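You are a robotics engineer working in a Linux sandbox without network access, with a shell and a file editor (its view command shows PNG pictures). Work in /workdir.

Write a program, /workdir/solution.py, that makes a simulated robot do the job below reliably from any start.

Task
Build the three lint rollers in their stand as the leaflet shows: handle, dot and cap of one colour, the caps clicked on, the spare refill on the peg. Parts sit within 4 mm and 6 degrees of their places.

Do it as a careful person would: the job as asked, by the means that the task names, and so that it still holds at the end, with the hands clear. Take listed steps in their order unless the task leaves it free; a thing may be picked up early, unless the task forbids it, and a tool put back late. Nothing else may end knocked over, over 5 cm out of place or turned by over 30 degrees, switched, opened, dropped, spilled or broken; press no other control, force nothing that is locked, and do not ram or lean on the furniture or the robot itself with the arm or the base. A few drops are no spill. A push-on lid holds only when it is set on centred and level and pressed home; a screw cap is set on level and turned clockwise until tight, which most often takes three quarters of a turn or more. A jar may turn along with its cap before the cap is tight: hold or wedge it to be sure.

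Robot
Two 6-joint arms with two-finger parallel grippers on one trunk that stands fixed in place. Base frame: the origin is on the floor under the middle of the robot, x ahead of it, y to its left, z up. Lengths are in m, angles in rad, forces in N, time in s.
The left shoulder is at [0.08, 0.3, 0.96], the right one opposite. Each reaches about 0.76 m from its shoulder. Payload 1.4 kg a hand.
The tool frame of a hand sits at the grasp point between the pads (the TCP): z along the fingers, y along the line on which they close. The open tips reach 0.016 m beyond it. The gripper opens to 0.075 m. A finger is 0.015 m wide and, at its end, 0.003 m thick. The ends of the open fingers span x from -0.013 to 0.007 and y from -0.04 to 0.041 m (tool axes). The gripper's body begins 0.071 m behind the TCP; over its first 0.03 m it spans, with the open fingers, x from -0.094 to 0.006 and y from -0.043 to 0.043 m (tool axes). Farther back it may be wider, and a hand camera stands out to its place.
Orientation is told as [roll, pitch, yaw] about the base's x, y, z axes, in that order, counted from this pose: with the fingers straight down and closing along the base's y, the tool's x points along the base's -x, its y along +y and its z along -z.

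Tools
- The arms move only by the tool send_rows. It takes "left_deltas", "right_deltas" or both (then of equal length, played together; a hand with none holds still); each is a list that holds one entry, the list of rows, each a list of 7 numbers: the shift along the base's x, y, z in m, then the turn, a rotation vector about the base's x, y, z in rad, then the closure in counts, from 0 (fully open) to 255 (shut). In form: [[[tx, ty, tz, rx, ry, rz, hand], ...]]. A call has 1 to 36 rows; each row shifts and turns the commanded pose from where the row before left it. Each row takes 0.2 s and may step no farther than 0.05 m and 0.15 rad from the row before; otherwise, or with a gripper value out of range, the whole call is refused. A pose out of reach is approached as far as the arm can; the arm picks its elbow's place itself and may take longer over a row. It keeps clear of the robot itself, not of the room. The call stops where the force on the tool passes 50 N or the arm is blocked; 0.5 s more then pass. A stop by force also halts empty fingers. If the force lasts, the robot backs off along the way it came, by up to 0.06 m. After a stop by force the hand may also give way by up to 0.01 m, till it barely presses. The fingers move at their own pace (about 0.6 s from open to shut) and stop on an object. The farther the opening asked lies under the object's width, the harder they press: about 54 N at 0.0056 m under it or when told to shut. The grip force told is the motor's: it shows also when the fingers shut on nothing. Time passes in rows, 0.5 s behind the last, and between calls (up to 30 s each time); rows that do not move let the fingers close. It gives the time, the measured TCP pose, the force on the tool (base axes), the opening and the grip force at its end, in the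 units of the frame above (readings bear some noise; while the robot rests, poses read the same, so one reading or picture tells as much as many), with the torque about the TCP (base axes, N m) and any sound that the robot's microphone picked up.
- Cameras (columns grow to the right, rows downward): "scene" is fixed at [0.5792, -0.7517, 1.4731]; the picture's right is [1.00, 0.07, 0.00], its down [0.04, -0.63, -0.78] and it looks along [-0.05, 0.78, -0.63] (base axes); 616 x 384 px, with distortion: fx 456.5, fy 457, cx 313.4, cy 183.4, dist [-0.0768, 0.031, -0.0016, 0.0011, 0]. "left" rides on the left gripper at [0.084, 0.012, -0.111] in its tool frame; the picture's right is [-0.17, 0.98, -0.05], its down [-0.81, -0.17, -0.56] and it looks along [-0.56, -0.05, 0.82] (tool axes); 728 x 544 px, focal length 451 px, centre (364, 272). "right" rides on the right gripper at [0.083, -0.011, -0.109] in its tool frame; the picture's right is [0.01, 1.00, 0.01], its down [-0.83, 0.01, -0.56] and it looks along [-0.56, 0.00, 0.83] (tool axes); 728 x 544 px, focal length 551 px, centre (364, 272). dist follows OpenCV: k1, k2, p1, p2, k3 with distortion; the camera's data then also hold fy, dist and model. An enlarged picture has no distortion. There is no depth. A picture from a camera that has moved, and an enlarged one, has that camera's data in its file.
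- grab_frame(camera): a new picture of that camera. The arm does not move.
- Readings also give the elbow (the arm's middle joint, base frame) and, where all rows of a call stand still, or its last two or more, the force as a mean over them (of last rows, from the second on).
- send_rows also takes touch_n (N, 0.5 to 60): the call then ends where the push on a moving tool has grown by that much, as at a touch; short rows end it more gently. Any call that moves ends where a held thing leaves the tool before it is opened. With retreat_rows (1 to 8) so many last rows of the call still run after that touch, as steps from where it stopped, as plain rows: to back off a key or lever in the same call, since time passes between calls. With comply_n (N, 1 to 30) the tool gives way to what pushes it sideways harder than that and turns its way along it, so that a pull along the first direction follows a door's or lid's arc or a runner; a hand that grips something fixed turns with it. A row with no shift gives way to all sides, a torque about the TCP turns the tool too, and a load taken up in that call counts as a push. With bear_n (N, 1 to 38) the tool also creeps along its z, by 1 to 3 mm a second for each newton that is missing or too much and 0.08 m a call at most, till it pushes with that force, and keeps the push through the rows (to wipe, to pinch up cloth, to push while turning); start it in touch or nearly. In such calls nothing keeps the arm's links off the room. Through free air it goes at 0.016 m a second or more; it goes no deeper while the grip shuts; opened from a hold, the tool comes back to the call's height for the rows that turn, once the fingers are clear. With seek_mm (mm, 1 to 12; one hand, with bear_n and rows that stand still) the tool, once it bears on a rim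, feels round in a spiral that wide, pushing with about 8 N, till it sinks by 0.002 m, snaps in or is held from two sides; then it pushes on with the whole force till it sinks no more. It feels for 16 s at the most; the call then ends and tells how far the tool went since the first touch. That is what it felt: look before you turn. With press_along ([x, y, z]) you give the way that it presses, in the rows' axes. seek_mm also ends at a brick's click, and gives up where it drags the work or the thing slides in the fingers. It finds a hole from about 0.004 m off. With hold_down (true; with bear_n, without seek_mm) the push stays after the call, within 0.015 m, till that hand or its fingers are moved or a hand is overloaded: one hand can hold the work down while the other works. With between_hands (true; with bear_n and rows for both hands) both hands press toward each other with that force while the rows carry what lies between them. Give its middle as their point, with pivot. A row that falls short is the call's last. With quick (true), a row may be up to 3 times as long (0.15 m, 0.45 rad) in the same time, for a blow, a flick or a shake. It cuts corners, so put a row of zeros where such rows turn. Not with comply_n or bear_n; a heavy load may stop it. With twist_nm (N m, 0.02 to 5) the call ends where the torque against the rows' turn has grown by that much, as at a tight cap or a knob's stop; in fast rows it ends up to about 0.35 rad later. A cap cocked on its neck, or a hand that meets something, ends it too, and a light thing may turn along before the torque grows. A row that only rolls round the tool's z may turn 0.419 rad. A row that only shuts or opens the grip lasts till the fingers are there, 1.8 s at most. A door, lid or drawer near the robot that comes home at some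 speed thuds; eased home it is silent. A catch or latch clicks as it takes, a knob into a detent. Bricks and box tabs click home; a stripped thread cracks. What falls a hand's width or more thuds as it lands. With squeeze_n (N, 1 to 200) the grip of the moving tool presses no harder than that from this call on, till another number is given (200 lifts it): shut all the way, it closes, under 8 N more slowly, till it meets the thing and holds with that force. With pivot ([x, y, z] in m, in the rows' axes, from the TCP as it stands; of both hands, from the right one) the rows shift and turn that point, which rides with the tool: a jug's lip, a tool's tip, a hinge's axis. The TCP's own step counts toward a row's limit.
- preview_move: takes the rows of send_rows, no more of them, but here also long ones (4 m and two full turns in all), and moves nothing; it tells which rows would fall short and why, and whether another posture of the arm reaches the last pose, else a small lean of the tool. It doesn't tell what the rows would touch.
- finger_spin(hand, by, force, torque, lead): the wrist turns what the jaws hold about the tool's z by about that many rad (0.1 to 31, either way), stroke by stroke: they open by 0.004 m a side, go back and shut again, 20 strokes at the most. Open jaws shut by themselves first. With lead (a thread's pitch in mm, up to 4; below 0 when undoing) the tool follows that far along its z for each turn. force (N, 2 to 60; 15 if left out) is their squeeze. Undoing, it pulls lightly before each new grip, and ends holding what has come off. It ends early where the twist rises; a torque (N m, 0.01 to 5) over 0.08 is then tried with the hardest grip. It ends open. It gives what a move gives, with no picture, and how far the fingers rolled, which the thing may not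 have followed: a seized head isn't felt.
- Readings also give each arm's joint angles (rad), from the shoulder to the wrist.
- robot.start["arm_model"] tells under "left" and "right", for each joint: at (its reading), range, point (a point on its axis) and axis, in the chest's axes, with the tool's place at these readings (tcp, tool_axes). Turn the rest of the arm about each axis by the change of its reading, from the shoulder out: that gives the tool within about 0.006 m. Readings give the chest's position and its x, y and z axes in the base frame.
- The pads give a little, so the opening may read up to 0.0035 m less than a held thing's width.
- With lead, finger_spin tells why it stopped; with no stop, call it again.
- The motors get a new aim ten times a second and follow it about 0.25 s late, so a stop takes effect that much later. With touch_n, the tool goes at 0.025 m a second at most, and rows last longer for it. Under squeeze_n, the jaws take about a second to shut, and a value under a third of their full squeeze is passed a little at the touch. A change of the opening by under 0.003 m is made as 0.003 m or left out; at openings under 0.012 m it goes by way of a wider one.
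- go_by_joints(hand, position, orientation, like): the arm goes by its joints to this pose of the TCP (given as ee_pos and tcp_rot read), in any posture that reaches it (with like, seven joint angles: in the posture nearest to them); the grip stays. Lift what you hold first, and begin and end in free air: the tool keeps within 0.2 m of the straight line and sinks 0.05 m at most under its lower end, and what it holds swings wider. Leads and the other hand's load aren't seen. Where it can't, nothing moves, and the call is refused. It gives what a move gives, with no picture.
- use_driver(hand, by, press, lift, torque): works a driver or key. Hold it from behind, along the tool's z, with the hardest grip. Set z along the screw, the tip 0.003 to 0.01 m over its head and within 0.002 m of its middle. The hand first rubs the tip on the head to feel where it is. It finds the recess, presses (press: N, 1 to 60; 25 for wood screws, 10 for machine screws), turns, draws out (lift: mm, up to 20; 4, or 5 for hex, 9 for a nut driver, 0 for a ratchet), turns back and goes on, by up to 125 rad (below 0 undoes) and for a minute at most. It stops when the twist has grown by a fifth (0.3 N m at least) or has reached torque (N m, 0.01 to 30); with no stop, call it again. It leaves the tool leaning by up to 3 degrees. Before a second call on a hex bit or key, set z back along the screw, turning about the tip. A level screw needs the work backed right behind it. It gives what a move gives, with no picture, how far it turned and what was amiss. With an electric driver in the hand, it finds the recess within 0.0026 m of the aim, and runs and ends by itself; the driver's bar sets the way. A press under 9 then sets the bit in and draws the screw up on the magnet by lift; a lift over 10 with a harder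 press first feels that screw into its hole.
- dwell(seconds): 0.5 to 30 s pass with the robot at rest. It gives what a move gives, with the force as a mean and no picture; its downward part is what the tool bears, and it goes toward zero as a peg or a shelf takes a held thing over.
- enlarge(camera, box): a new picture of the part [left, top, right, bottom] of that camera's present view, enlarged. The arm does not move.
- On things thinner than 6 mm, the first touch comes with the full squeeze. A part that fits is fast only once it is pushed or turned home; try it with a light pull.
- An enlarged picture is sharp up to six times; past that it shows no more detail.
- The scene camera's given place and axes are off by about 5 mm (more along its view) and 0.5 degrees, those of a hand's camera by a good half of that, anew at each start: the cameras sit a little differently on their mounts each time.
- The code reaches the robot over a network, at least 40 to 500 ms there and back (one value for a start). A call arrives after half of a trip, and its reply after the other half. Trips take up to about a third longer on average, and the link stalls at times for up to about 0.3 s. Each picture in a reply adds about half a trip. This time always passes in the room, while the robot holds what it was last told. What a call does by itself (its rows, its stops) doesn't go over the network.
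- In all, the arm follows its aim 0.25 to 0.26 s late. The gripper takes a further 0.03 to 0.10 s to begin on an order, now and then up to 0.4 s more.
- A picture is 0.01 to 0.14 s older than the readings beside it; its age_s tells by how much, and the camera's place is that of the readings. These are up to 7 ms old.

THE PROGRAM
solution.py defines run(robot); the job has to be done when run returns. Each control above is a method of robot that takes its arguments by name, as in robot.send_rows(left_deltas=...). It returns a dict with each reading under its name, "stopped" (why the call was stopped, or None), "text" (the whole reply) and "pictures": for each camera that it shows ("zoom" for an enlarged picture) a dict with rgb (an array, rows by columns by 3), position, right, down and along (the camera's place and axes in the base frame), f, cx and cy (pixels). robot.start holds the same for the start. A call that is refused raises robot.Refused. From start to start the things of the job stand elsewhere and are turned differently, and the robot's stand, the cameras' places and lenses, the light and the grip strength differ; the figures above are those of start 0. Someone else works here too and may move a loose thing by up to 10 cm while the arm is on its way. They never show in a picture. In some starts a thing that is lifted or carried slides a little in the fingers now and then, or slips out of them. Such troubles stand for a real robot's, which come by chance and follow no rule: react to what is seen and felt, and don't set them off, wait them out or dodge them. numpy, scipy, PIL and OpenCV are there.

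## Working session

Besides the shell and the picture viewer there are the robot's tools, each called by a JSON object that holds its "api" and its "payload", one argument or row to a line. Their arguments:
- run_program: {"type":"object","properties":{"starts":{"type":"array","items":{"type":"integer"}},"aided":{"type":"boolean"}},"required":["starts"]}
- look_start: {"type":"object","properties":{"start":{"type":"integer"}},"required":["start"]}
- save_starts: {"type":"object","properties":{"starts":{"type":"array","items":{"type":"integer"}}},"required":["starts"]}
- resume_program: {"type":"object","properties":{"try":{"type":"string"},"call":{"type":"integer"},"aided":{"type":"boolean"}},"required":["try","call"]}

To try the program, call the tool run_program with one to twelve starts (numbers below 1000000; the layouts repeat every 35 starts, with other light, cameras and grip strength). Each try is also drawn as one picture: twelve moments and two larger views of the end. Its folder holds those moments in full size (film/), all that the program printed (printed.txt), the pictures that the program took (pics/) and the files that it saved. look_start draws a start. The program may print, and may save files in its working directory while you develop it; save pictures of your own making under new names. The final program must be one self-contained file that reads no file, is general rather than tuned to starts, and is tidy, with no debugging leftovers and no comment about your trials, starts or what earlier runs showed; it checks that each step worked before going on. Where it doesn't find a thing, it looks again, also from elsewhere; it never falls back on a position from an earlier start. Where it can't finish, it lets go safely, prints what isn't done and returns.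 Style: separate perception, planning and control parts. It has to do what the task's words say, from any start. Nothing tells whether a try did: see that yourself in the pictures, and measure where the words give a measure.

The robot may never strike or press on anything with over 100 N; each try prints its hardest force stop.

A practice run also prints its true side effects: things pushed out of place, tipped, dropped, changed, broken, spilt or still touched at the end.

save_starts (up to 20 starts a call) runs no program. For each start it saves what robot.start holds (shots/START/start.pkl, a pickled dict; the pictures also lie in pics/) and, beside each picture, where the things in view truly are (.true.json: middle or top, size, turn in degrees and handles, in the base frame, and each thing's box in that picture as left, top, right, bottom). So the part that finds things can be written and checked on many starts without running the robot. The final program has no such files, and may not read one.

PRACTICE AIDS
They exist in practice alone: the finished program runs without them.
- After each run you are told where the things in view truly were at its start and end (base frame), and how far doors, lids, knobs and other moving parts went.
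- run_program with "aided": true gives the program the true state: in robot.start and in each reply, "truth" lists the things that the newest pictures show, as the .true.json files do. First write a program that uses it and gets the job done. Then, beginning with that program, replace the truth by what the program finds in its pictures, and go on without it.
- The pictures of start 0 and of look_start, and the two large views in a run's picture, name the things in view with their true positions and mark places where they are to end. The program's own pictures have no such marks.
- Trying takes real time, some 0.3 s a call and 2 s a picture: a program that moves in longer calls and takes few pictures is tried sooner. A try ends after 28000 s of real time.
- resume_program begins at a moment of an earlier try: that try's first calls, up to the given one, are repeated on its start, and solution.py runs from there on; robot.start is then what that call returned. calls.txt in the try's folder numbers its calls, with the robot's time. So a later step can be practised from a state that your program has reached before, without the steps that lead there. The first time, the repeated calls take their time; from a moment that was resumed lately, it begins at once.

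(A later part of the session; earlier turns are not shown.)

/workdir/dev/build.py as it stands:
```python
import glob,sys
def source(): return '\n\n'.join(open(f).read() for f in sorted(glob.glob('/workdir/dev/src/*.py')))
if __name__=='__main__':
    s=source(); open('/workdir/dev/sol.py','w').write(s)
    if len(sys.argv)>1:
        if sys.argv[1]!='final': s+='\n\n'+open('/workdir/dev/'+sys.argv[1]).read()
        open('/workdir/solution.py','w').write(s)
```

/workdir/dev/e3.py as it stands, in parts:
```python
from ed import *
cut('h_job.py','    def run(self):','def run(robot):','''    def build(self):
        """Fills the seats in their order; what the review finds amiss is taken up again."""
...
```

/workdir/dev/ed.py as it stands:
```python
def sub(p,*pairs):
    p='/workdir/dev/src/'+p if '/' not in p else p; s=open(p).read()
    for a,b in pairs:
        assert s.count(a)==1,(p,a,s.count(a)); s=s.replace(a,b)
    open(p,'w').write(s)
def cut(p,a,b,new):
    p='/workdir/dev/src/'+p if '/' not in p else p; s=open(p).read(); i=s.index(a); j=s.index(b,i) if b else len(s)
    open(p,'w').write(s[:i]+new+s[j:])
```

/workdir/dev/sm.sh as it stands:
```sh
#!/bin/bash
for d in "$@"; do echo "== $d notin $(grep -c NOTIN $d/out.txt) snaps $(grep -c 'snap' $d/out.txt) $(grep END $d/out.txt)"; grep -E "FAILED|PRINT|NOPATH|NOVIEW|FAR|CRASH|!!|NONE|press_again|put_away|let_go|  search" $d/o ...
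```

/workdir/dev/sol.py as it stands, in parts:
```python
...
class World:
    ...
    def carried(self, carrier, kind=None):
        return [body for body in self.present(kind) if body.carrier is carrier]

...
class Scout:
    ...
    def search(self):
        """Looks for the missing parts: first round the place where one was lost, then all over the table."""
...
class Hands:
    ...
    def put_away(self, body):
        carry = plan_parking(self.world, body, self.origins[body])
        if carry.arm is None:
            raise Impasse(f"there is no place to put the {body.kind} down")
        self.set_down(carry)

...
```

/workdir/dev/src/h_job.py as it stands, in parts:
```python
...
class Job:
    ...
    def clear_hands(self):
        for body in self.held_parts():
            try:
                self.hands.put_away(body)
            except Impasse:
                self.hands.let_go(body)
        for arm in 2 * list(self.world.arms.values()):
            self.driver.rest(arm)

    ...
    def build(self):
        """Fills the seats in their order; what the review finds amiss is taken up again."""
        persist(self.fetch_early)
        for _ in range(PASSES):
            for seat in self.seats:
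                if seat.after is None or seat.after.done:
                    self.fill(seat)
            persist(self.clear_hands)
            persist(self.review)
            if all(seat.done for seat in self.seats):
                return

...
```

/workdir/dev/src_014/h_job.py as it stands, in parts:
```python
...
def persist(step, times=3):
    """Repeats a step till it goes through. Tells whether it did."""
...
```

```bash
tail -6 /tmp/bash_jobs.1000/737b335a1be7/stdout; cd /workdir; grep -E "plan|FILL|set_down|hand_over|PRINT" runs/026_start108/out.txt | cut -c1-120 | head -50; cat dev/src/e_control.py
```

```text
10 140s hL-4/0.4+0.3AIR rR24/0.2+3.4 rR30/0.1+3.4 rR30/0.4+3.3 cR24/2.3+4.2
12 45s FETCHcR45/0.7+0.7TAB rR24/0.3+3.3 rR30/0.2+3.3 rR36/0.2+3.4
13 45s FETCHcR54/2.6+0.9TAB rL24/0.1+3.3 rR30/0.1+3.3 rR30/0.2+3.3
14 60s FETCHcR51/0.7+1.0TAB rR36/0.2+3.3 rR42/0.4+3.3 rL18/0.4+3.3
15 43s FETCHcR51/0.9+0.7TAB rL24/0.2+3.3 rR30/0.6+3.4 rR30/0.4+3.3
17 69s FETCHcR45/0.8+0.6TAB dR138/11.8+3.2 rR24/0.3+3.3 rR36/0.4+3.4 rR36/0.7+3.3
[87 286s] FILL the left handle
[87 286s]   plan h9 left cost 6.6 take 0.2 put 0.1 pitch 14 h 11 rel 0.0 AIR
[99 343s]   plan h9 left cost 6.2 take None put 0.1 pitch 14 h 12 rel 0.0 AIR
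[99 343s]   hand_over 
[119 438s]   plan h9 right cost 0.3 take None put 0.3 pitch 4 h 60 rel 0.002 GOAL
[128 471s] PRINT the left handle: the handle has slid in the fingers
[128 471s]   plan h9 right cost 0.7 take None put 0.7 pitch 3 h 59 rel 0.002 GOAL
[149 534s] FILL the middle handle
[149 534s]   plan h7 left cost 6.0 take 0.2 put 0.1 pitch 14 h 11 rel 0.0 AIR
[165 604s]   plan h7 left cost 5.6 take None put 0.1 pitch 14 h 15 rel 0.0 AIR
[165 604s]   hand_over 
[182 690s]   plan h7 right cost 0.2 take None put 0.2 pitch 12 h 63 rel 0.002 GOAL
[198 742s] FILL the right handle
[198 742s]   plan h8 left cost 5.7 take 0.1 put 0.2 pitch 5 h 22 rel 0.0 AIR
[211 797s]   plan h8 left cost 5.5 take None put 0.3 pitch 8 h 22 rel 0.0 AIR
[211 797s]   hand_over 
[229 883s]   plan h8 right cost 0.1 take None put 0.1 pitch 18 h 63 rel 0.002 GOAL
[248 941s] FILL the left drum
[248 941s]   plan d4 left cost 1.0 take 0.8 put 0.1 pitch 24 h 32 rel 0.002 GOAL
[263 988s]   plan d4 left cost 0.1 take None put 0.1 pitch 24 h 36 rel 0.002 GOAL
[277 1030s] FILL the middle drum
[277 1030s]   plan d5 right cost 3.6 take 0.1 put 0.1 pitch 48 h 34 rel 0.0 TABLE
[290 1073s]   plan d5 right cost 3.4 take None put 0.1 pitch 48 h 36 rel 0.0 TABLE
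[290 1073s]   set_down 
[299 1104s]   plan d5 left cost 0.4 take 0.2 put 0.1 pitch 24 h 32 rel 0.002 GOAL
[316 1152s]   plan d5 left cost 0.1 take None put 0.1 pitch 24 h 34 rel 0.002 GOAL
[333 1203s] FILL the right drum
[333 1203s]   plan d6 right cost 4.8 take 1.2 put 0.1 pitch 48 h 34 rel 0.0 TABLE
[347 1240s]   plan d6 right cost 3.5 take None put 0.1 pitch 48 h 31 rel 0.0 TABLE
[347 1240s]   set_down 
[356 1273s]   plan d6 left cost 0.5 take 0.2 put 0.2 pitch 24 h 32 rel 0.002 GOAL
[370 1311s]   plan d6 left cost 0.2 take None put 0.2 pitch 24 h 33 rel 0.002 GOAL
[384 1352s] FILL the left refill
[384 1352s]   plan r2 left cost 3.4 take 0.1 put 3.3 pitch 24 h 32 rel 0.045 GOAL
[399 1394s]   plan r2 left cost 3.3 take None put 3.3 pitch 24 h 33 rel 0.045 GOAL
[414 1438s] FILL the middle refill
[414 1438s]   plan r13 left cost 3.4 take 0.1 put 3.3 pitch 18 h 31 rel 0.045 GOAL
[428 1479s]   plan r13 left cost 3.3 take None put 3.3 pitch 18 h 33 rel 0.045 GOAL
[444 1528s] FILL the right refill
[444 1528s]   plan r1 right cost 3.6 take 0.1 put 3.4 pitch 18 h 31 rel 0.045 GOAL
[457 1559s]   plan r1 right cost 3.4 take None put 3.4 pitch 18 h 31 rel 0.045 GOAL
[474 1612s] FILL the left cap
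[474 1612s]   plan c12 right cost 14.3 take 7.3 put 0.7 pitch 36 h 12 rel 0.0 TABLE
[491 1686s]   plan c12 right cost 6.7 take None put 0.4 pitch 36 h 14 rel 0.0 TABLE
[491 1686s]   set_down 
[501 1733s]   plan c12 left cost 3.4 take 0.8 put 2.6 pitch 48 h 14 rel 0.0 GOAL
[516 1770s]   plan c12 left cost 3.7 take None put 3.7 pitch 47 h 12 rel 0.0 GOAL
[537 1827s] FILL the middle cap
[537 1827s]   plan c10 left cost 4.1 take 1.2 put 2.9 pitch 45 h 14 rel 0.0 GOAL
[553 1867s]   plan c10 left cost 4.1 take None put 4.1 pitch 44 h 11 rel 0.0 GOAL
# ======================================================================================================
# Control
# ======================================================================================================

class Setback(Exception):
    """A step did not work; it may be tried again."""


class Impasse(Setback):
    """A setback after which it is of no use to try again at once."""


def persist(step, times=3):
    """Repeats a step till it goes through. Tells whether it did."""
    for _ in range(times):
        try:
            step()
            return True
        except Setback as setback:
            print(setback)
    return False


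class Driver:
    """Moves the arms. Their joints stick, so fine moves shake the commands within the friction."""
    FRICTION = np.array([9, 3, 12, 9, 13, 18]) * 1e-3  # how far a command may be off before its joint moves
    FRICTION_BY_LOAD = np.array([0, 1.35, 0, 0, 0, 0]) * 1e-3
    STIFFNESS = np.array([80, 80, 80, 10, 10, 10.0])
    SHUT = 255.0

    def __init__(self, robot, world):
        self.robot, self.world, self.reply = robot, world, robot.start
        self.aim = {arm: arm.joints for arm in world.arms.values()}  # where an arm would rest without friction
        self.closure = {arm: 0.0 for arm in world.arms.values()}
        self.sounds = ""

    def call(self, control, **arguments):
        """Uses one of the robot's controls and takes its readings. Returns what went wrong, if anything."""
        try:
            self.reply = control(**arguments)
        except self.robot.Refused as refusal:
            return f"refused: {refusal}"
        self.world.read(self.reply)
        self.sounds += str(self.reply.get("heard", ""))
        return self.reply["stopped"] or next((self.reply[name] for name in self.reply if "out of reach" in name), None)

    def send(self, arm, postures, **options):
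        poses = arm.kinematics.forward(np.array([self.aim[arm], *postures]))
        if not np.isfinite(poses).all():
            raise Setback("a pose is out of reach")
        rows = []
        for step in itertools.starmap(twist_between, itertools.pairwise(poses)):
            count = 1 + int(max(length(step[:3]) / 0.049, length(step[3:]) / 0.149))
            rows += [[*(step / count).tolist(), self.closure[arm]]] * count
        for first in range(0, len(rows), 36):
            trouble = self.call(self.robot.send_rows, **{f"{arm.side}_deltas": [rows[first:first + 36]]}, **options)
            if trouble:
                self.halt(arm)
                raise Setback(f"the {arm.side} arm stopped ({trouble})")
        self.aim[arm] = postures[-1]

    def halt(self, arm):
        """Commands the arm to the very pose that it is in, whatever was left of its last command."""
        self.aim[arm] = arm.joints
        self.call(self.robot.go_by_joints, hand=arm.side, position=self.reply[f"{arm.side}_ee_pos"],
                  orientation=self.reply[f"{arm.side}_tcp_rot"], like=self.reply[f"{arm.side}_joint angles"])

    def friction(self, arm, q):
        return self.FRICTION + self.FRICTION_BY_LOAD * abs(arm.kinematics.gravity(q))

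    def shaken(self, arm, postures, amplitudes):
        """The postures with a shake that has these amplitudes, as multiples of the friction."""
        signs = (-1.0) ** np.arange(len(amplitudes), 0, -1)
        return postures + (amplitudes * signs)[:, None] * self.friction(arm, postures)

    def travel(self, arm, path, speed=0.16):
        """Follows a path through free air, easing in and out at each corner. The command leads by the friction."""
        postures = []
        for a, b in itertools.pairwise([self.aim[arm], *path]):
            count = 3 + int(max(length((b - a) * LEVERS) / (0.2 * speed), length(b - a) / 0.12))
            eased = a + np.outer(1 - np.cos(np.linspace(0, np.pi, count + 1)[1:]), b - a) / 2
            lead = 0.7 * self.friction(arm, eased)
            postures += list(eased + (b - a).clip(-lead, lead))
        self.send(arm, postures + list(self.shaken(arm, path[-1], np.linspace(1.3, 0, 9))))
        self.aim[arm] = arm.joints

    def reach(self, arm, posture):
        """Takes the arm to the posture by a free path. Tells whether it got there."""
        path = plan_path(self.world, arm, posture)
        try:
            if path:
                self.travel(arm, path)
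            return bool(path)
        except Setback as setback:
            if self.world.carried(arm) and not self.holds_something(arm):
                raise
            print(setback)
            return False

    def rest(self, arm, reserved=()):
        """Takes the arm out of the way, also of the postures that are reserved for the other one."""
        posture = plan_rest(self.world, arm, reserved)
        return length(posture - arm.joints) < 0.15 or self.reach(arm, posture)

    def go(self, arm, postures):
        """Takes the arm to the last of these postures, with the other arm clear of them all."""
        world, other = self.world, self.world.other(arm)
        needed = Solids().add_balls(envelope(world, arm, np.array(postures)))
        if needed.clearance(occupied(world, other, other.joints)) > 0.028 and self.reach(arm, postures[-1]):
            return
        is_clear = self.rest(other, postures) or self.rest(arm) and self.rest(other, postures)
        if not (is_clear and self.reach(arm, postures[-1])):
            raise Setback(f"no free path for the {arm.side} arm")

    def slide(self, arm, tool, speed=0.05):
        """Moves the tool along a straight line."""
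        start = arm.tool(self.aim[arm])
        twist = twist_between(start, tool)
        count = 2 + int(length(twist[:3]) / (0.2 * speed))
        line = arm.solve(nudged(start, np.outer(np.minimum(np.arange(1, count + 9) / count, 1), twist)))
        self.send(arm, self.shaken(arm, line, np.r_[np.full(count, 0.9), np.linspace(1.15, 0, 8)]))

    def settle(self, arm, tool, tolerance, point=(0, 0, 0)):
        """Brings the tool in free air to a pose close by, till a point (tool axes) is within the tolerance."""
        for _ in range(3):
            self.aim[arm] = self.aim[arm] + 0.6 * (arm.joints - self.aim[arm]).clip(-0.012, 0.012)
            if length(((arm.tool() - tool) @ (*point, 1))[:3] / tolerance) < 1:
                break
            self.send(arm, self.shaken(arm, arm.solve(tool), np.linspace(1.15, 0, 12)))

    def press(self, arm, tool, force, point):
        """Holds the tool at a pose while it bears down on the point with this force."""
        q = arm.solve(tool)
        torques = -force * arm.kinematics.jacobian(q + arm.bend(q), local(arm.base, point))[2]
        target = q + torques * (1 / self.STIFFNESS + arm.errors[Arm.SAG])
        ramp = np.r_[np.linspace(self.aim[arm], target, 7)[1:], [target] * 4]
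        self.send(arm, self.shaken(arm, ramp, 0.8 * np.r_[np.ones(6), np.linspace(1, 0, 4)]))

    def skid(self, arm, point):
        """How a point that the arm carries skids on a floor, for each metre that its command lies under it."""
        motion = arm.kinematics.jacobian(arm.joints + arm.bend(arm.joints), local(arm.base, point))[:3]
        give = motion / self.STIFFNESS @ motion[2]
        return give / give[2] - Z

    def open(self, arm, opening, force=200):
        self.closure[arm] = float(self.SHUT * np.clip(1 - opening / FULL_OPENING, 0, 1))
        persist(lambda: self.send(arm, [self.aim[arm]] * 2, squeeze_n=force))

    def close(self, arm, force):
        self.open(arm, 0, force)

    def holds_something(self, arm):
        return self.closure[arm] == self.SHUT and arm.opening > 0.0025

    def heard_click(self):
        return "snap" in self.sounds or "click" in self.sounds
```

```bash
cd /workdir/dev; python3 - <<'E'
from ed import *
sub('h_job.py',
('''            self.hands.put_away(body)
        for body in self.world.carried(None):
            carry = plan_fetching''','''            self.hands.put_away(body)
        if self.scout.last_seen is not None:
            self.scout.search()
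        for body in self.world.carried(None):
            carry = plan_fetching'''),
('persist(self.fetch_early)','persist(self.fetch_early, 6)'))
E
python3 build.py h6.py; cp -r src src_027
```

```text
(no output)
```

{"api": "run_program", "payload": {
  "starts": [56,114,107,110,112,113,115,117,118,119,120,122],
  "aided": true
}}

```text
start 56: the program ran to its end; ended at 1566 s after 494 calls; force stops 0; side effects: none; picture: runs/027_start56/film.png
truly, at the start (base frame, m): orange roller handle middle [0.47, 0.131, 0.773], turned -101.0 degrees; roller drum middle [0.543, -0.413, 0.798], turned -118.0 degrees; lint refill middle [0.322, -0.309, 0.798], turned -95.0 degrees; teal roller handle middle [0.46, 0.067, 0.775], turned -96.0 degrees; roller drum middle [0.601, -0.408, 0.793], turned 34.0 degrees; lint refill middle [0.523, -0.337, 0.798], turned -76.0 degrees; blue roller handle middle [0.475, 0.211, 0.775], turned -96.0 degrees; roller drum middle [0.43, -0.286, 0.798], turned -51.0 degrees; lint refill middle [0.299, -0.428, 0.798], turned 133.0 degrees; lint refill middle [0.45, -0.429, 0.798], turned -166.0 degrees; orange end cap middle [0.385, -0.047, 0.758], turned -54.0 degrees; teal end cap middle [0.573, -0.216, 0.758], turned 154.0 degrees; blue end cap middle [0.387, -0.116, 0.758], turned -86.0 degrees; folded blue t-shirt middle [0.414, -0.597, 0.774]; folded blue t-shirt middle [0.408, -0.591, 0.754]; roller parts board middle [0.461, -0.113, 0.76], turned -96.0 degrees
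truly, at the end (base frame, m): orange roller handle middle [0.505, -0.016, 0.862], turned -84.0 degrees; lint refill middle [0.504, -0.016, 0.907], turned -70.0 degrees; teal roller handle middle [0.498, -0.083, 0.862], turned -93.0 degrees; lint refill middle [0.498, -0.082, 0.907], turned -62.0 degrees; blue roller handle middle [0.491, -0.15, 0.862], turned -132.0 degrees; lint refill middle [0.485, -0.217, 0.81], turned -49.0 degrees; lint refill middle [0.492, -0.151, 0.907], turned -82.0 degrees; orange end cap middle [0.505, -0.016, 0.964], turned -32.0 degrees; teal end cap middle [0.498, -0.083, 0.964], turned -176.0 degrees; blue end cap middle [0.491, -0.15, 0.964], turned -72.0 degrees; label middle [0.523, 0.368, 0.82], turned -96.0 degrees; label feeder middle [0.578, 0.362, 0.782], turned -96.0 degrees; roller stand middle [0.49, -0.116, 0.777], turned -96.0 degrees; roller parts board middle [0.461, -0.113, 0.76], turned -96.0 degrees; folded blue t-shirt middle [0.414, -0.597, 0.774]; folded blue t-shirt middle [0.408, -0.591, 0.754]

start 114: the program ran to its end; ended at 1406 s after 465 calls; force stops 0; side effects: none; picture: runs/027_start114/film.png
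truly, at the start (base frame, m): orange roller handle middle [0.516, 0.127, 0.775], turned -95.0 degrees; roller drum middle [0.445, -0.214, 0.798], turned 142.0 degrees; lint refill middle [0.383, -0.384, 0.798], turned 164.0 degrees; teal roller handle middle [0.53, 0.269, 0.775], turned -95.0 degrees; roller drum middle [0.621, -0.292, 0.798], turned 33.0 degrees; lint refill middle [0.439, -0.363, 0.798], turned 90.0 degrees; blue roller handle middle [0.523, 0.198, 0.775], turned -95.0 degrees; roller drum middle [0.723, -0.257, 0.763], turned -90.0 degrees; lint refill middle [0.536, -0.281, 0.798], turned -77.0 degrees; lint refill middle [0.563, -0.352, 0.798], turned -53.0 degrees; orange end cap middle [0.421, 0.03, 0.758], turned -76.0 degrees; teal end cap middle [0.626, -0.125, 0.758], turned 56.0 degrees; blue end cap middle [0.443, -0.019, 0.758], turned -87.0 degrees; folded blue t-shirt middle [0.457, -0.546, 0.774]; folded blue t-shirt middle [0.45, -0.542, 0.754]; roller parts board middle [0.519, -0.05, 0.76], turned -95.0 degrees
truly, at the end (base frame, m): orange roller handle middle [0.561, 0.046, 0.861], turned -64.0 degrees; lint refill middle [0.548, -0.086, 0.904], turned 131.0 degrees; teal roller handle middle [0.555, -0.02, 0.861], turned -112.0 degrees; lint refill middle [0.542, -0.151, 0.809], turned 89.0 degrees; blue roller handle middle [0.549, -0.086, 0.861], turned -88.0 degrees; lint refill middle [0.56, 0.047, 0.904], turned -20.0 degrees; lint refill middle [0.554, -0.02, 0.904], turned -1.0 degrees; orange end cap middle [0.561, 0.046, 0.96], turned -69.0 degrees; teal end cap middle [0.555, -0.02, 0.96], turned 131.0 degrees; blue end cap middle [0.548, -0.086, 0.96], turned -94.0 degrees; label middle [0.576, 0.432,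 0.82], turned -95.0 degrees; folded blue t-shirt middle [0.457, -0.546, 0.774]; folded blue t-shirt middle [0.45, -0.542, 0.754]; label feeder middle [0.631, 0.427, 0.782], turned -95.0 degrees

start 107: the program ran to its end; ended at 1416 s after 506 calls; force stops 0; side effects: none; picture: runs/027_start107/film.png
truly, at the start (base frame, m): orange roller handle middle [0.437, 0.194, 0.761], turned -84.0 degrees; roller drum middle [0.386, -0.405, 0.787], turned 8.0 degrees; lint refill middle [0.325, -0.412, 0.787], turned -23.0 degrees; teal roller handle middle [0.435, 0.111, 0.763], turned -91.0 degrees; roller drum middle [0.662, -0.274, 0.75], turned -95.0 degrees; lint refill middle [0.62, -0.395, 0.783], turned 89.0 degrees; blue roller handle middle [0.44, 0.267, 0.761], turned -83.0 degrees; roller drum middle [0.377, -0.351, 0.787], turned -109.0 degrees; lint refill middle [0.46, -0.357, 0.787], turned -145.0 degrees; lint refill middle [0.547, -0.358, 0.787], turned 100.0 degrees; orange end cap middle [0.403, 0.02, 0.746], turned -137.0 degrees; teal end cap middle [0.367, -0.077, 0.746], turned 139.0 degrees; blue end cap middle [0.587, -0.125, 0.746], turned -26.0 degrees; roller stand middle [0.48, -0.07, 0.765], turned -91.0 degrees; roller parts board middle [0.451, -0.07, 0.748], turned -91.0 degrees; label middle [0.473, 0.415, 0.808], turned -91.0 degrees
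truly, at the end (base frame, m): orange roller handle middle [0.487, 0.032, 0.851], turned -150.0 degrees; lint refill middle [0.482, -0.173, 0.798], turned 1.0 degrees; teal roller handle middle [0.486, -0.036, 0.851], turned -88.0 degrees; lint refill middle [0.487, -0.036, 0.896], turned 113.0 degrees; blue roller handle middle [0.484, -0.104, 0.851], turned -130.0 degrees; lint refill middle [0.483, -0.104, 0.896], turned -78.0 degrees; lint refill middle [0.487, 0.032, 0.896], turned 144.0 degrees; orange end cap middle [0.487, 0.032, 0.953], turned -152.0 degrees; teal end cap middle [0.486, -0.036, 0.953], turned 177.0 degrees; blue end cap middle [0.484, -0.104, 0.953], turned 49.0 degrees; label middle [0.473, 0.415, 0.808], turned -91.0 degrees; label feeder middle [0.528, 0.414, 0.77], turned -91.0 degrees; roller stand middle [0.48, -0.07, 0.765], turned -91.0 degrees; roller parts board middle [0.451, -0.07, 0.748], turned -91.0 degrees; folded blue t-shirt middle [0.435, -0.578, 0.761]

start 110: the program ran to its end; ended at 1451 s after 490 calls; force stops 0; side effects: none; picture: runs/027_start110/film.png
truly, at the start (base frame, m): orange roller handle middle [0.501, 0.067, 0.774], turned -96.0 degrees; roller drum middle [0.519, -0.423, 0.797], turned 147.0 degrees; lint refill middle [0.371, -0.379, 0.797], turned 51.0 degrees; teal roller handle middle [0.508, 0.136, 0.774], turned -96.0 degrees; roller drum middle [0.39, -0.272, 0.797], turned 31.0 degrees; lint refill middle [0.421, -0.403, 0.797], turned 84.0 degrees; blue roller handle middle [0.516, 0.204, 0.774], turned -96.0 degrees; roller drum middle [0.645, -0.362, 0.791], turned 94.0 degrees; lint refill middle [0.56, -0.356, 0.797], turned 96.0 degrees; lint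 refill middle [0.583, -0.44, 0.797], turned 150.0 degrees; orange end cap middle [0.466, -0.027, 0.758], turned -145.0 degrees; teal end cap middle [0.626, -0.172, 0.758], turned -41.0 degrees; blue end cap middle [0.443, -0.089, 0.758], turned -155.0 degrees; folded blue t-shirt middle [0.484, -0.604, 0.774]; folded blue t-shirt middle [0.481, -0.596, 0.755]; roller parts board middle [0.503, -0.105, 0.76], turned -96.0 degrees
truly, at the end (base frame, m): orange roller handle middle [0.545, -0.012, 0.858], turned -65.0 degrees; lint refill middle [0.525, -0.205, 0.808], turned 45.0 degrees; teal roller handle middle [0.538, -0.076, 0.858], turned -88.0 degrees; lint refill middle [0.53, -0.141, 0.9], turned 138.0 degrees; blue roller handle middle [0.531, -0.141, 0.858], turned -90.0 degrees; lint refill middle [0.537, -0.077, 0.9], turned 140.0 degrees; lint refill middle [0.546, -0.012, 0.9], turned -177.0 degrees; orange end cap middle [0.545, -0.012, 0.955], turned -138.0 degrees; teal end cap middle [0.538, -0.076, 0.955], turned -3.0 degrees; blue end cap middle [0.531, -0.141, 0.955], turned -155.0 degrees; label middle [0.564, 0.376, 0.821], turned -96.0 degrees; label feeder middle [0.618, 0.37, 0.782], turned -96.0 degrees; roller stand middle [0.53, -0.108, 0.776], turned -96.0 degrees; roller parts board middle [0.503, -0.105, 0.76], turned -96.0 degrees; folded blue t-shirt middle [0.484, -0.604, 0.774]

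start 112: the program ran to its end; ended at 1335 s after 496 calls; force stops 0; side effects: none; picture: runs/027_start112/film.png
truly, at the start (base frame, m): orange roller handle middle [0.532, 0.172, 0.768], turned -89.0 degrees; roller drum middle [0.732, -0.289, 0.786], turned -164.0 degrees; lint refill middle [0.481, -0.331, 0.792], turned 166.0 degrees; teal roller handle middle [0.534, 0.1, 0.768], turned -89.0 degrees; roller drum middle [0.45, -0.423, 0.792], turned 118.0 degrees; lint refill middle [0.544, -0.401, 0.792], turned 76.0 degrees; blue roller handle middle [0.546, 0.234, 0.766], turned -96.0 degrees; roller drum middle [0.618, -0.251, 0.792], turned 106.0 degrees; lint refill middle [0.538, -0.249, 0.792], turned 15.0 degrees; lint refill middle [0.652, -0.352, 0.792], turned 66.0 degrees; orange end cap middle [0.456, 0.039, 0.751], turned 102.0 degrees; teal end cap middle [0.665, -0.179, 0.751], turned 87.0 degrees; blue end cap middle [0.454, -0.075, 0.751], turned -151.0 degrees; folded blue t-shirt middle [0.574, -0.582, 0.767]; folded blue t-shirt middle [0.569, -0.575, 0.747]; label middle [0.557, 0.407, 0.813], turned -89.0 degrees
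truly, at the end (base frame, m): orange roller handle middle [0.589, 0.024, 0.856], turned -138.0 degrees; lint refill middle [0.594, -0.178, 0.803], turned 159.0 degrees; teal roller handle middle [0.591, -0.044, 0.856], turned -103.0 degrees; lint refill middle [0.59, 0.025, 0.9], turned 89.0 degrees; blue roller handle middle [0.592, -0.111, 0.856], turned -114.0 degrees; lint refill middle [0.592, -0.111, 0.9], turned 8.0 degrees; lint refill middle [0.59, -0.044, 0.9], turned 80.0 degrees; orange end cap middle [0.589, 0.024, 0.957], turned 94.0 degrees; teal end cap middle [0.591, -0.044, 0.957], turned 118.0 degrees; blue end cap middle [0.592, -0.111, 0.957], turned -144.0 degrees; label middle [0.557, 0.407, 0.813], turned -89.0 degrees; label feeder middle [0.612, 0.408, 0.775], turned -89.0 degrees
truly, parts that move: dispatch carton front flap turns from -90 (shut) to 60 (open) degrees: 6 at the start, 6 to 6 on the way, 6 at the end

start 113: the program ran to its end; ended at 1381 s after 493 calls; force stops 0; side effects: none; picture: runs/027_start113/film.png
truly, at the start (base frame, m): orange roller handle middle [0.423, 0.172, 0.773], turned -89.0 degrees; roller drum middle [0.511, -0.345, 0.796], turned -149.0 degrees; lint refill middle [0.55, -0.175, 0.796], turned 174.0 degrees; teal roller handle middle [0.422, 0.243, 0.773], turned -89.0 degrees; roller drum middle [0.565, -0.252, 0.796], turned -40.0 degrees; lint refill middle [0.409, -0.295, 0.796], turned 69.0 degrees; blue roller handle middle [0.43, 0.329, 0.771], turned -77.0 degrees; roller drum middle [0.315, -0.195, 0.796], turned -87.0 degrees; lint refill middle [0.499, -0.244, 0.796], turned -123.0 degrees; lint refill middle [0.427, -0.222, 0.796], turned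 127.0 degrees; orange end cap middle [0.357, 0.099, 0.757], turned 25.0 degrees; teal end cap middle [0.571, -0.031, 0.757], turned 104.0 degrees; blue end cap middle [0.383, -0.04, 0.757], turned -132.0 degrees; folded blue t-shirt middle [0.429, -0.494, 0.772]; folded blue t-shirt middle [0.424, -0.488, 0.753]; label middle [0.448, 0.483, 0.819], turned -89.0 degrees
truly, at the end (base frame, m): orange roller handle middle [0.477, 0.098, 0.859], turned -74.0 degrees; lint refill middle [0.479, 0.03, 0.902], turned -138.0 degrees; teal roller handle middle [0.478, 0.031, 0.859], turned -90.0 degrees; lint refill middle [0.481, -0.101, 0.807], turned 82.0 degrees; blue roller handle middle [0.479, -0.035, 0.859], turned -100.0 degrees; lint refill middle [0.478, -0.035, 0.902], turned -73.0 degrees; lint refill middle [0.476, 0.097, 0.902], turned 157.0 degrees; orange end cap middle [0.477, 0.098, 0.958], turned 27.0 degrees; teal end cap middle [0.478, 0.031, 0.958], turned 68.0 degrees; blue end cap middle [0.479, -0.035, 0.958], turned -132.0 degrees; label middle [0.448, 0.483, 0.819], turned -89.0 degrees; folded blue t-shirt middle [0.429, -0.494, 0.772]; folded blue t-shirt middle [0.424, -0.488, 0.753]; label feeder middle [0.503, 0.484, 0.781], turned -89.0 degrees

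start 115: the program ran to its end; ended at 1655 s after 546 calls; force stops 0; side effects: none; picture: runs/027_start115/film.png
truly, at the start (base frame, m): orange roller handle middle [0.566, 0.075, 0.778], turned -94.0 degrees; roller drum middle [0.513, -0.348, 0.801], turned 113.0 degrees; lint refill middle [0.519, -0.272, 0.801], turned 44.0 degrees; teal roller handle middle [0.571, 0.146, 0.778], turned -94.0 degrees; roller drum middle [0.633, -0.282, 0.801], turned 67.0 degrees; lint refill middle [0.466, -0.427, 0.801], turned -129.0 degrees; blue roller handle middle [0.576, 0.217, 0.778], turned -94.0 degrees; roller drum middle [0.719, -0.466, 0.795], turned 78.0 degrees; lint refill middle [0.586, -0.415, 0.801], turned 53.0 degrees; lint refill middle [0.731, -0.326, 0.798], turned 79.0 degrees; orange end cap middle [0.721, -0.191, 0.76], turned -64.0 degrees; teal end cap middle [0.475, -0.104, 0.761], turned 7.0 degrees; blue end cap middle [0.477, 0.03, 0.761], turned 18.0 degrees; folded blue t-shirt middle [0.533, -0.597, 0.777]; folded blue t-shirt middle [0.527, -0.592, 0.757]; roller parts board middle [0.573, -0.103, 0.763], turned -94.0 degrees
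truly, at the end (base frame, m): orange roller handle middle [0.613, -0.005, 0.864], turned -111.0 degrees; lint refill middle [0.603, -0.138, 0.908], turned 90.0 degrees; teal roller handle middle [0.609, -0.072, 0.864], turned -76.0 degrees; roller drum middle [0.608, -0.072, 0.908], turned 110.0 degrees; lint refill middle [0.601, -0.204, 0.812], turned -42.0 degrees; blue roller handle middle [0.604, -0.139, 0.864], turned -102.0 degrees; roller drum middle [0.613, -0.006, 0.908], turned 107.0 degrees; lint refill middle [0.613, -0.005, 0.908], turned 111.0 degrees; lint refill middle [0.608, -0.072, 0.908], turned 109.0 degrees; orange end cap middle [0.613, -0.005, 0.964], turned -55.0 degrees; teal end cap middle [0.609, -0.072, 0.964], turned 29.0 degrees; blue end cap middle [0.604, -0.139, 0.964], turned 11.0 degrees; label middle [0.619, 0.38, 0.823], turned -94.0 degrees

start 117: the program ran to its end; ended at 1315 s after 491 calls; force stops 0; side effects: none; picture: runs/027_start117/film.png
truly, at the start (base frame, m): orange roller handle middle [0.527, 0.087, 0.778], turned -91.0 degrees; roller drum middle [0.652, -0.378, 0.801], turned 33.0 degrees; lint refill middle [0.419, -0.376, 0.801], turned 60.0 degrees; teal roller handle middle [0.529, 0.161, 0.778], turned -91.0 degrees; roller drum middle [0.442, -0.262, 0.801], turned -50.0 degrees; lint refill middle [0.552, -0.287, 0.801], turned -123.0 degrees; blue roller handle middle [0.53, 0.235, 0.778], turned -91.0 degrees; roller drum middle [0.497, -0.377, 0.801], turned -160.0 degrees; lint refill middle [0.589, -0.358, 0.801], turned -33.0 degrees; lint refill middle [0.542, -0.442, 0.801], turned -52.0 degrees; orange end cap middle [0.654, -0.139, 0.76], turned -22.0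 degrees; teal end cap middle [0.481, -0.097, 0.76], turned 12.0 degrees; blue end cap middle [0.493, -0.015, 0.76], turned 22.0 degrees; folded blue t-shirt middle [0.559, -0.599, 0.775]; folded blue t-shirt middle [0.552, -0.594, 0.756]; roller parts board middle [0.545, -0.096, 0.762], turned -91.0 degrees
truly, at the end (base frame, m): orange roller handle middle [0.581, 0.007, 0.867], turned -65.0 degrees; lint refill middle [0.578, -0.201, 0.813], turned 60.0 degrees; teal roller handle middle [0.58, -0.062, 0.867], turned -83.0 degrees; lint refill middle [0.58, -0.13, 0.912], turned -107.0 degrees; blue roller handle middle [0.579, -0.131, 0.867], turned -129.0 degrees; lint refill middle [0.579, -0.062, 0.912], turned -32.0 degrees; lint refill middle [0.582, 0.008, 0.912], turned -22.0 degrees; orange end cap middle [0.581, 0.007, 0.971], turned 38.0 degrees; teal end cap middle [0.58, -0.062, 0.971], turned 19.0 degrees; blue end cap middle [0.579, -0.131, 0.971], turned 7.0 degrees; label middle [0.564, 0.389, 0.822], turned -91.0 degrees; label feeder middle [0.619, 0.388, 0.784], turned -91.0 degrees; roller stand middle [0.575, -0.096, 0.78], turned -91.0 degrees; roller parts board middle [0.545, -0.096, 0.762], turned -91.0 degrees

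start 118: the program ran to its end; ended at 1319 s after 484 calls; force stops 0; side effects: none; picture: runs/027_start118/film.png
truly, at the start (base frame, m): orange roller handle middle [0.512, 0.21, 0.772], turned -94.0 degrees; roller drum middle [0.5, -0.379, 0.795], turned 148.0 degrees; lint refill middle [0.366, -0.27, 0.795], turned 131.0 degrees; teal roller handle middle [0.507, 0.138, 0.772], turned -94.0 degrees; roller drum middle [0.426, -0.294, 0.795], turned 30.0 degrees; lint refill middle [0.407, -0.35, 0.795], turned 17.0 degrees; blue roller handle middle [0.517, 0.281, 0.772], turned -94.0 degrees; roller drum middle [0.55, -0.257, 0.795], turned -112.0 degrees; lint refill middle [0.668, -0.266, 0.792], turned -6.0 degrees; lint refill middle [0.63, -0.329, 0.795], turned -131.0 degrees; orange end cap middle [0.659, -0.17, 0.754], turned 164.0 degrees; teal end cap middle [0.446, 0.054, 0.755], turned -78.0 degrees; blue end cap middle [0.427, -0.011, 0.755], turned 25.0 degrees; folded blue t-shirt middle [0.521, -0.539, 0.77]; folded blue t-shirt middle [0.513, -0.535, 0.751]; roller parts board middle [0.515, -0.039, 0.757], turned -94.0 degrees
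truly, at the end (base frame, m): orange roller handle middle [0.555, 0.058, 0.858], turned -156.0 degrees; lint refill middle [0.553, 0.058, 0.902], turned 169.0 degrees; teal roller handle middle [0.55, -0.008, 0.858], turned -132.0 degrees; lint refill middle [0.541, -0.141, 0.806], turned 142.0 degrees; blue roller handle middle [0.546, -0.075, 0.858], turned -131.0 degrees; lint refill middle [0.546, -0.074, 0.902], turned 15.0 degrees; lint refill middle [0.549, -0.008, 0.902], turned -97.0 degrees; orange end cap middle [0.555, 0.058, 0.958], turned 172.0 degrees; teal end cap middle [0.55, -0.008, 0.958], turned -79.0 degrees; blue end cap middle [0.546, -0.075, 0.958], turned 25.0 degrees; label middle [0.559, 0.444, 0.817], turned -94.0 degrees; folded blue t-shirt middle [0.521, -0.539, 0.77]; label feeder middle [0.613, 0.44, 0.779], turned -94.0 degrees; folded blue t-shirt middle [0.513, -0.535, 0.751]

start 119: the program ran to its end; ended at 1502 s after 490 calls; force stops 0; side effects: none; picture: runs/027_start119/film.png
truly, at the start (base frame, m): orange roller handle middle [0.425, 0.284, 0.76], turned -90.0 degrees; roller drum middle [0.332, -0.219, 0.783], turned 22.0 degrees; lint refill middle [0.427, -0.369, 0.783], turned -108.0 degrees; teal roller handle middle [0.426, 0.144, 0.76], turned -90.0 degrees; roller drum middle [0.412, -0.292, 0.783], turned 87.0 degrees; lint refill middle [0.32, -0.365, 0.783], turned -100.0 degrees; blue roller handle middle [0.425, 0.214, 0.76], turned -90.0 degrees; roller drum middle [0.342, -0.265, 0.783], turned -24.0 degrees; lint refill middle [0.472, -0.276, 0.783], turned -55.0 degrees; lint refill middle [0.553, -0.366, 0.783], turned 126.0 degrees; orange end cap middle [0.354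, 0.084, 0.744], turned -123.0 degrees; teal end cap middle [0.575, -0.073, 0.744], turned 121.0 degrees; blue end cap middle [0.348, -0.036, 0.744], turned 33.0 degrees; roller parts board middle [0.447, -0.029, 0.746], turned -90.0 degrees; roller stand middle [0.475, -0.029, 0.763], turned -90.0 degrees; label feeder middle [0.508, 0.457, 0.768], turned -90.0 degrees
truly, at the end (base frame, m): orange roller handle middle [0.478, 0.07, 0.845], turned -83.0 degrees; lint refill middle [0.481, -0.126, 0.794], turned 42.0 degrees; teal roller handle middle [0.478, 0.004, 0.845], turned -81.0 degrees; lint refill middle [0.478, -0.062, 0.888], turned -72.0 degrees; blue roller handle middle [0.479, -0.061, 0.845], turned -112.0 degrees; lint refill middle [0.477, 0.003, 0.888], turned 37.0 degrees; lint refill middle [0.478, 0.069, 0.888], turned -170.0 degrees; orange end cap middle [0.478, 0.069, 0.943], turned -130.0 degrees; teal end cap middle [0.478, 0.004, 0.943], turned 166.0 degrees; blue end cap middle [0.479, -0.061, 0.943], turned 34.0 degrees; label feeder middle [0.508, 0.457, 0.768], turned -90.0 degrees; folded blue t-shirt middle [0.488, -0.523, 0.76]; folded blue t-shirt middle [0.482, -0.517, 0.74]; roller stand middle [0.474, -0.028, 0.763], turned -89.0 degrees

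start 120: the program ran to its end; ended at 1328 s after 484 calls; force stops 0; side effects: none; picture: runs/027_start120/film.png
truly, at the start (base frame, m): orange roller handle middle [0.485, 0.241, 0.765], turned -84.0 degrees; roller drum middle [0.605, -0.345, 0.789], turned -125.0 degrees; lint refill middle [0.475, -0.235, 0.789], turned 93.0 degrees; teal roller handle middle [0.493, 0.168, 0.765], turned -84.0 degrees; roller drum middle [0.732, -0.258, 0.783], turned -1.0 degrees; lint refill middle [0.531, -0.279, 0.789], turned -126.0 degrees; blue roller handle middle [0.477, 0.314, 0.765], turned -84.0 degrees; roller drum middle [0.668, -0.327, 0.789], turned 97.0 degrees; lint refill middle [0.58, -0.236, 0.789], turned 39.0 degrees; lint refill middle [0.482, -0.342, 0.789], turned -23.0 degrees; orange end cap middle [0.714, -0.147, 0.745], turned 89.0 degrees; teal end cap middle [0.448, -0.026, 0.748], turned -152.0 degrees; blue end cap middle [0.448, 0.06, 0.748], turned -96.0 degrees; roller parts board middle [0.532, -0.011, 0.75], turned -84.0 degrees; label middle [0.491, 0.472, 0.809], turned -84.0 degrees; roller stand middle [0.562, -0.008, 0.767], turned -84.0 degrees
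truly, at the end (base frame, m): orange roller handle middle [0.556, 0.095, 0.854], turned -75.0 degrees; lint refill middle [0.555, 0.095, 0.899], turned 131.0 degrees; teal roller handle middle [0.563, 0.027, 0.854], turned -77.0 degrees; lint refill middle [0.563, 0.027, 0.899], turned -134.0 degrees; blue roller handle middle [0.57, -0.041, 0.854], turned -119.0 degrees; lint refill middle [0.569, -0.042, 0.899], turned 60.0 degrees; lint refill middle [0.578, -0.109, 0.801], turned 89.0 degrees; orange end cap middle [0.556, 0.095, 0.957], turned 71.0 degrees; teal end cap middle [0.563, 0.027, 0.957], turned -152.0 degrees; blue end cap middle [0.57, -0.041, 0.957], turned -105.0 degrees; label middle [0.491, 0.472, 0.809], turned -84.0 degrees; label feeder middle [0.546, 0.478, 0.771], turned -84.0 degrees

start 122: the program ran to its end; ended at 1333 s after 483 calls; force stops 0; side effects: none; picture: runs/027_start122/film.png
truly, at the start (base frame, m): orange roller handle middle [0.523, 0.186, 0.773], turned -94.0 degrees; roller drum middle [0.385, -0.232, 0.797], turned -8.0 degrees; lint refill middle [0.39, -0.38, 0.797], turned 14.0 degrees; teal roller handle middle [0.527, 0.124, 0.77], turned -86.0 degrees; roller drum middle [0.711, -0.404, 0.759], turned 83.0 degrees; lint refill middle [0.489, -0.401, 0.797], turned -15.0 degrees; blue roller handle middle [0.529, 0.26, 0.773], turned -94.0 degrees; roller drum middle [0.428, -0.338, 0.797], turned 112.0 degrees; lint refill middle [0.575, -0.327, 0.797], turned 116.0 degrees; lint refill middle [0.733, -0.358, 0.767], turned 70.0 degrees; orange end cap middle [0.658, -0.184, 0.755], turned 133.0 degrees; teal end cap middle [0.433, -0.082, 0.755], turned 123.0 degrees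; blue end cap middle [0.421, -0.006, 0.755], turned -30.0 degrees; folded blue t-shirt middle [0.504, -0.583, 0.771]; folded blue t-shirt middle [0.499, -0.577, 0.751]; roller parts board middle [0.525, -0.07, 0.757], turned -94.0 degrees
truly, at the end (base frame, m): orange roller handle middle [0.566, 0.03, 0.862], turned -76.0 degrees; lint refill middle [0.556, -0.108, 0.907], turned 120.0 degrees; teal roller handle middle [0.561, -0.038, 0.862], turned -71.0 degrees; lint refill middle [0.563, -0.038, 0.907], turned 69.0 degrees; blue roller handle middle [0.557, -0.107, 0.862], turned -122.0 degrees; lint refill middle [0.566, 0.03, 0.907], turned 159.0 degrees; lint refill middle [0.552, -0.175, 0.808], turned 66.0 degrees; orange end cap middle [0.566, 0.03, 0.965], turned 171.0 degrees; teal end cap middle [0.561, -0.038, 0.965], turned 153.0 degrees; blue end cap middle [0.557, -0.107, 0.965], turned -40.0 degrees; label middle [0.572, 0.413, 0.817], turned -94.0 degrees; label feeder middle [0.626, 0.409, 0.779], turned -94.0 degrees; roller stand middle [0.554, -0.072, 0.775], turned -94.0 degrees; folded blue t-shirt middle [0.504, -0.583, 0.771]
```

```bash
cd /workdir; python3 dev/build.py final; dev/sm.sh runs/027_* | cut -c1-170; for s in 115 119; do grep -E "plan|FILL|set_down|hand_over|PRINT|is_there" runs/027_start$s/out.txt | cut -c1-110 | grep -vE "GOAL|FILL"; done
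```

```text
== runs/027_start107 notin 0 snaps 3 [506 1416s] END real 2098 cpu 128 done 13 MB 282
== runs/027_start110 notin 0 snaps 3 [490 1450s] END real 2043 cpu 113 done 13 MB 277
== runs/027_start112 notin 0 snaps 3 [496 1335s] END real 1961 cpu 104 done 13 MB 262
[451 1206s] PRINT the right arm stopped (row 3 (row 3: the arm would meet the other arm; short by 0.004 m and 0.017 rad))
== runs/027_start113 notin 0 snaps 3 [493 1381s] END real 1846 cpu 122 done 13 MB 236
[324 923s] PRINT the middle refill: the refill has slid in the fingers
== runs/027_start114 notin 0 snaps 3 [465 1406s] END real 2047 cpu 125 done 13 MB 259
== runs/027_start115 notin 0 snaps 3 [546 1655s] END real 2313 cpu 223 done 13 MB 237
[352 1100s] PRINT the left cap: the cap has shifted
[362 1126s] PRINT the left cap: the cap is not seen between the fingers
[374 1165s] PRINT the left cap: the cap is not seen between the fingers
[380 1183s] PRINT the left cap: the cap has shifted
[390 1210s] PRINT the left cap: the cap is not seen between the fingers
[402 1248s] PRINT the left cap: the cap is not seen between the fingers
== runs/027_start117 notin 0 snaps 3 [491 1315s] END real 1888 cpu 107 done 13 MB 234
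== runs/027_start118 notin 0 snaps 3 [484 1320s] END real 1886 cpu 112 done 13 MB 261
== runs/027_start119 notin 0 snaps 3 [490 1502s] END real 2067 cpu 131 done 13 MB 258
== runs/027_start120 notin 0 snaps 3 [484 1328s] END real 1794 cpu 101 done 13 MB 238
== runs/027_start122 notin 0 snaps 3 [483 1333s] END real 1939 cpu 134 done 13 MB 286
== runs/027_start56 notin 0 snaps 3 [494 1566s] END real 2083 cpu 119 done 13 MB 281
[129 436s] PRINT the middle handle: the handle has slid in the fingers
[309 999s] !! STAND BELIEF MOVED 7 [-0.005 -0.031  0.     0.     0.     0.288]
[315 1025s] PRINT the middle refill: the seat is not seen where it was
[324 1058s] PRINT the middle refill: no longer in place: stand
[65 210s]   plan h8 left cost 5.8 take 0.1 put 0.3 pitch -4 h 21 rel 0.0 AIR
[77 268s]   plan h8 left cost 5.3 take None put 0.3 pitch -4 h 22 rel 0.0 AIR
[77 268s]   hand_over 
[352 1100s] PRINT the left cap: the cap has shifted
[362 1126s] PRINT the left cap: the cap is not seen between the fingers
[362 1126s]   is_there c13
[368 1143s]   is_there c13
[374 1165s] PRINT the left cap: the cap is not seen between the fingers
[374 1165s]   is_there c13
[380 1183s] PRINT the left cap: the cap has shifted
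[390 1210s] PRINT the left cap: the cap is not seen between the fingers
[390 1210s]   is_there c13
[396 1226s]   is_there c13
[402 1248s] PRINT the left cap: the cap is not seen between the fingers
[402 1248s]   is_there c13
[546 1655s] PRINT All parts are in their places.
[72 246s]   set_down 
[490 1502s] PRINT All parts are in their places.
```

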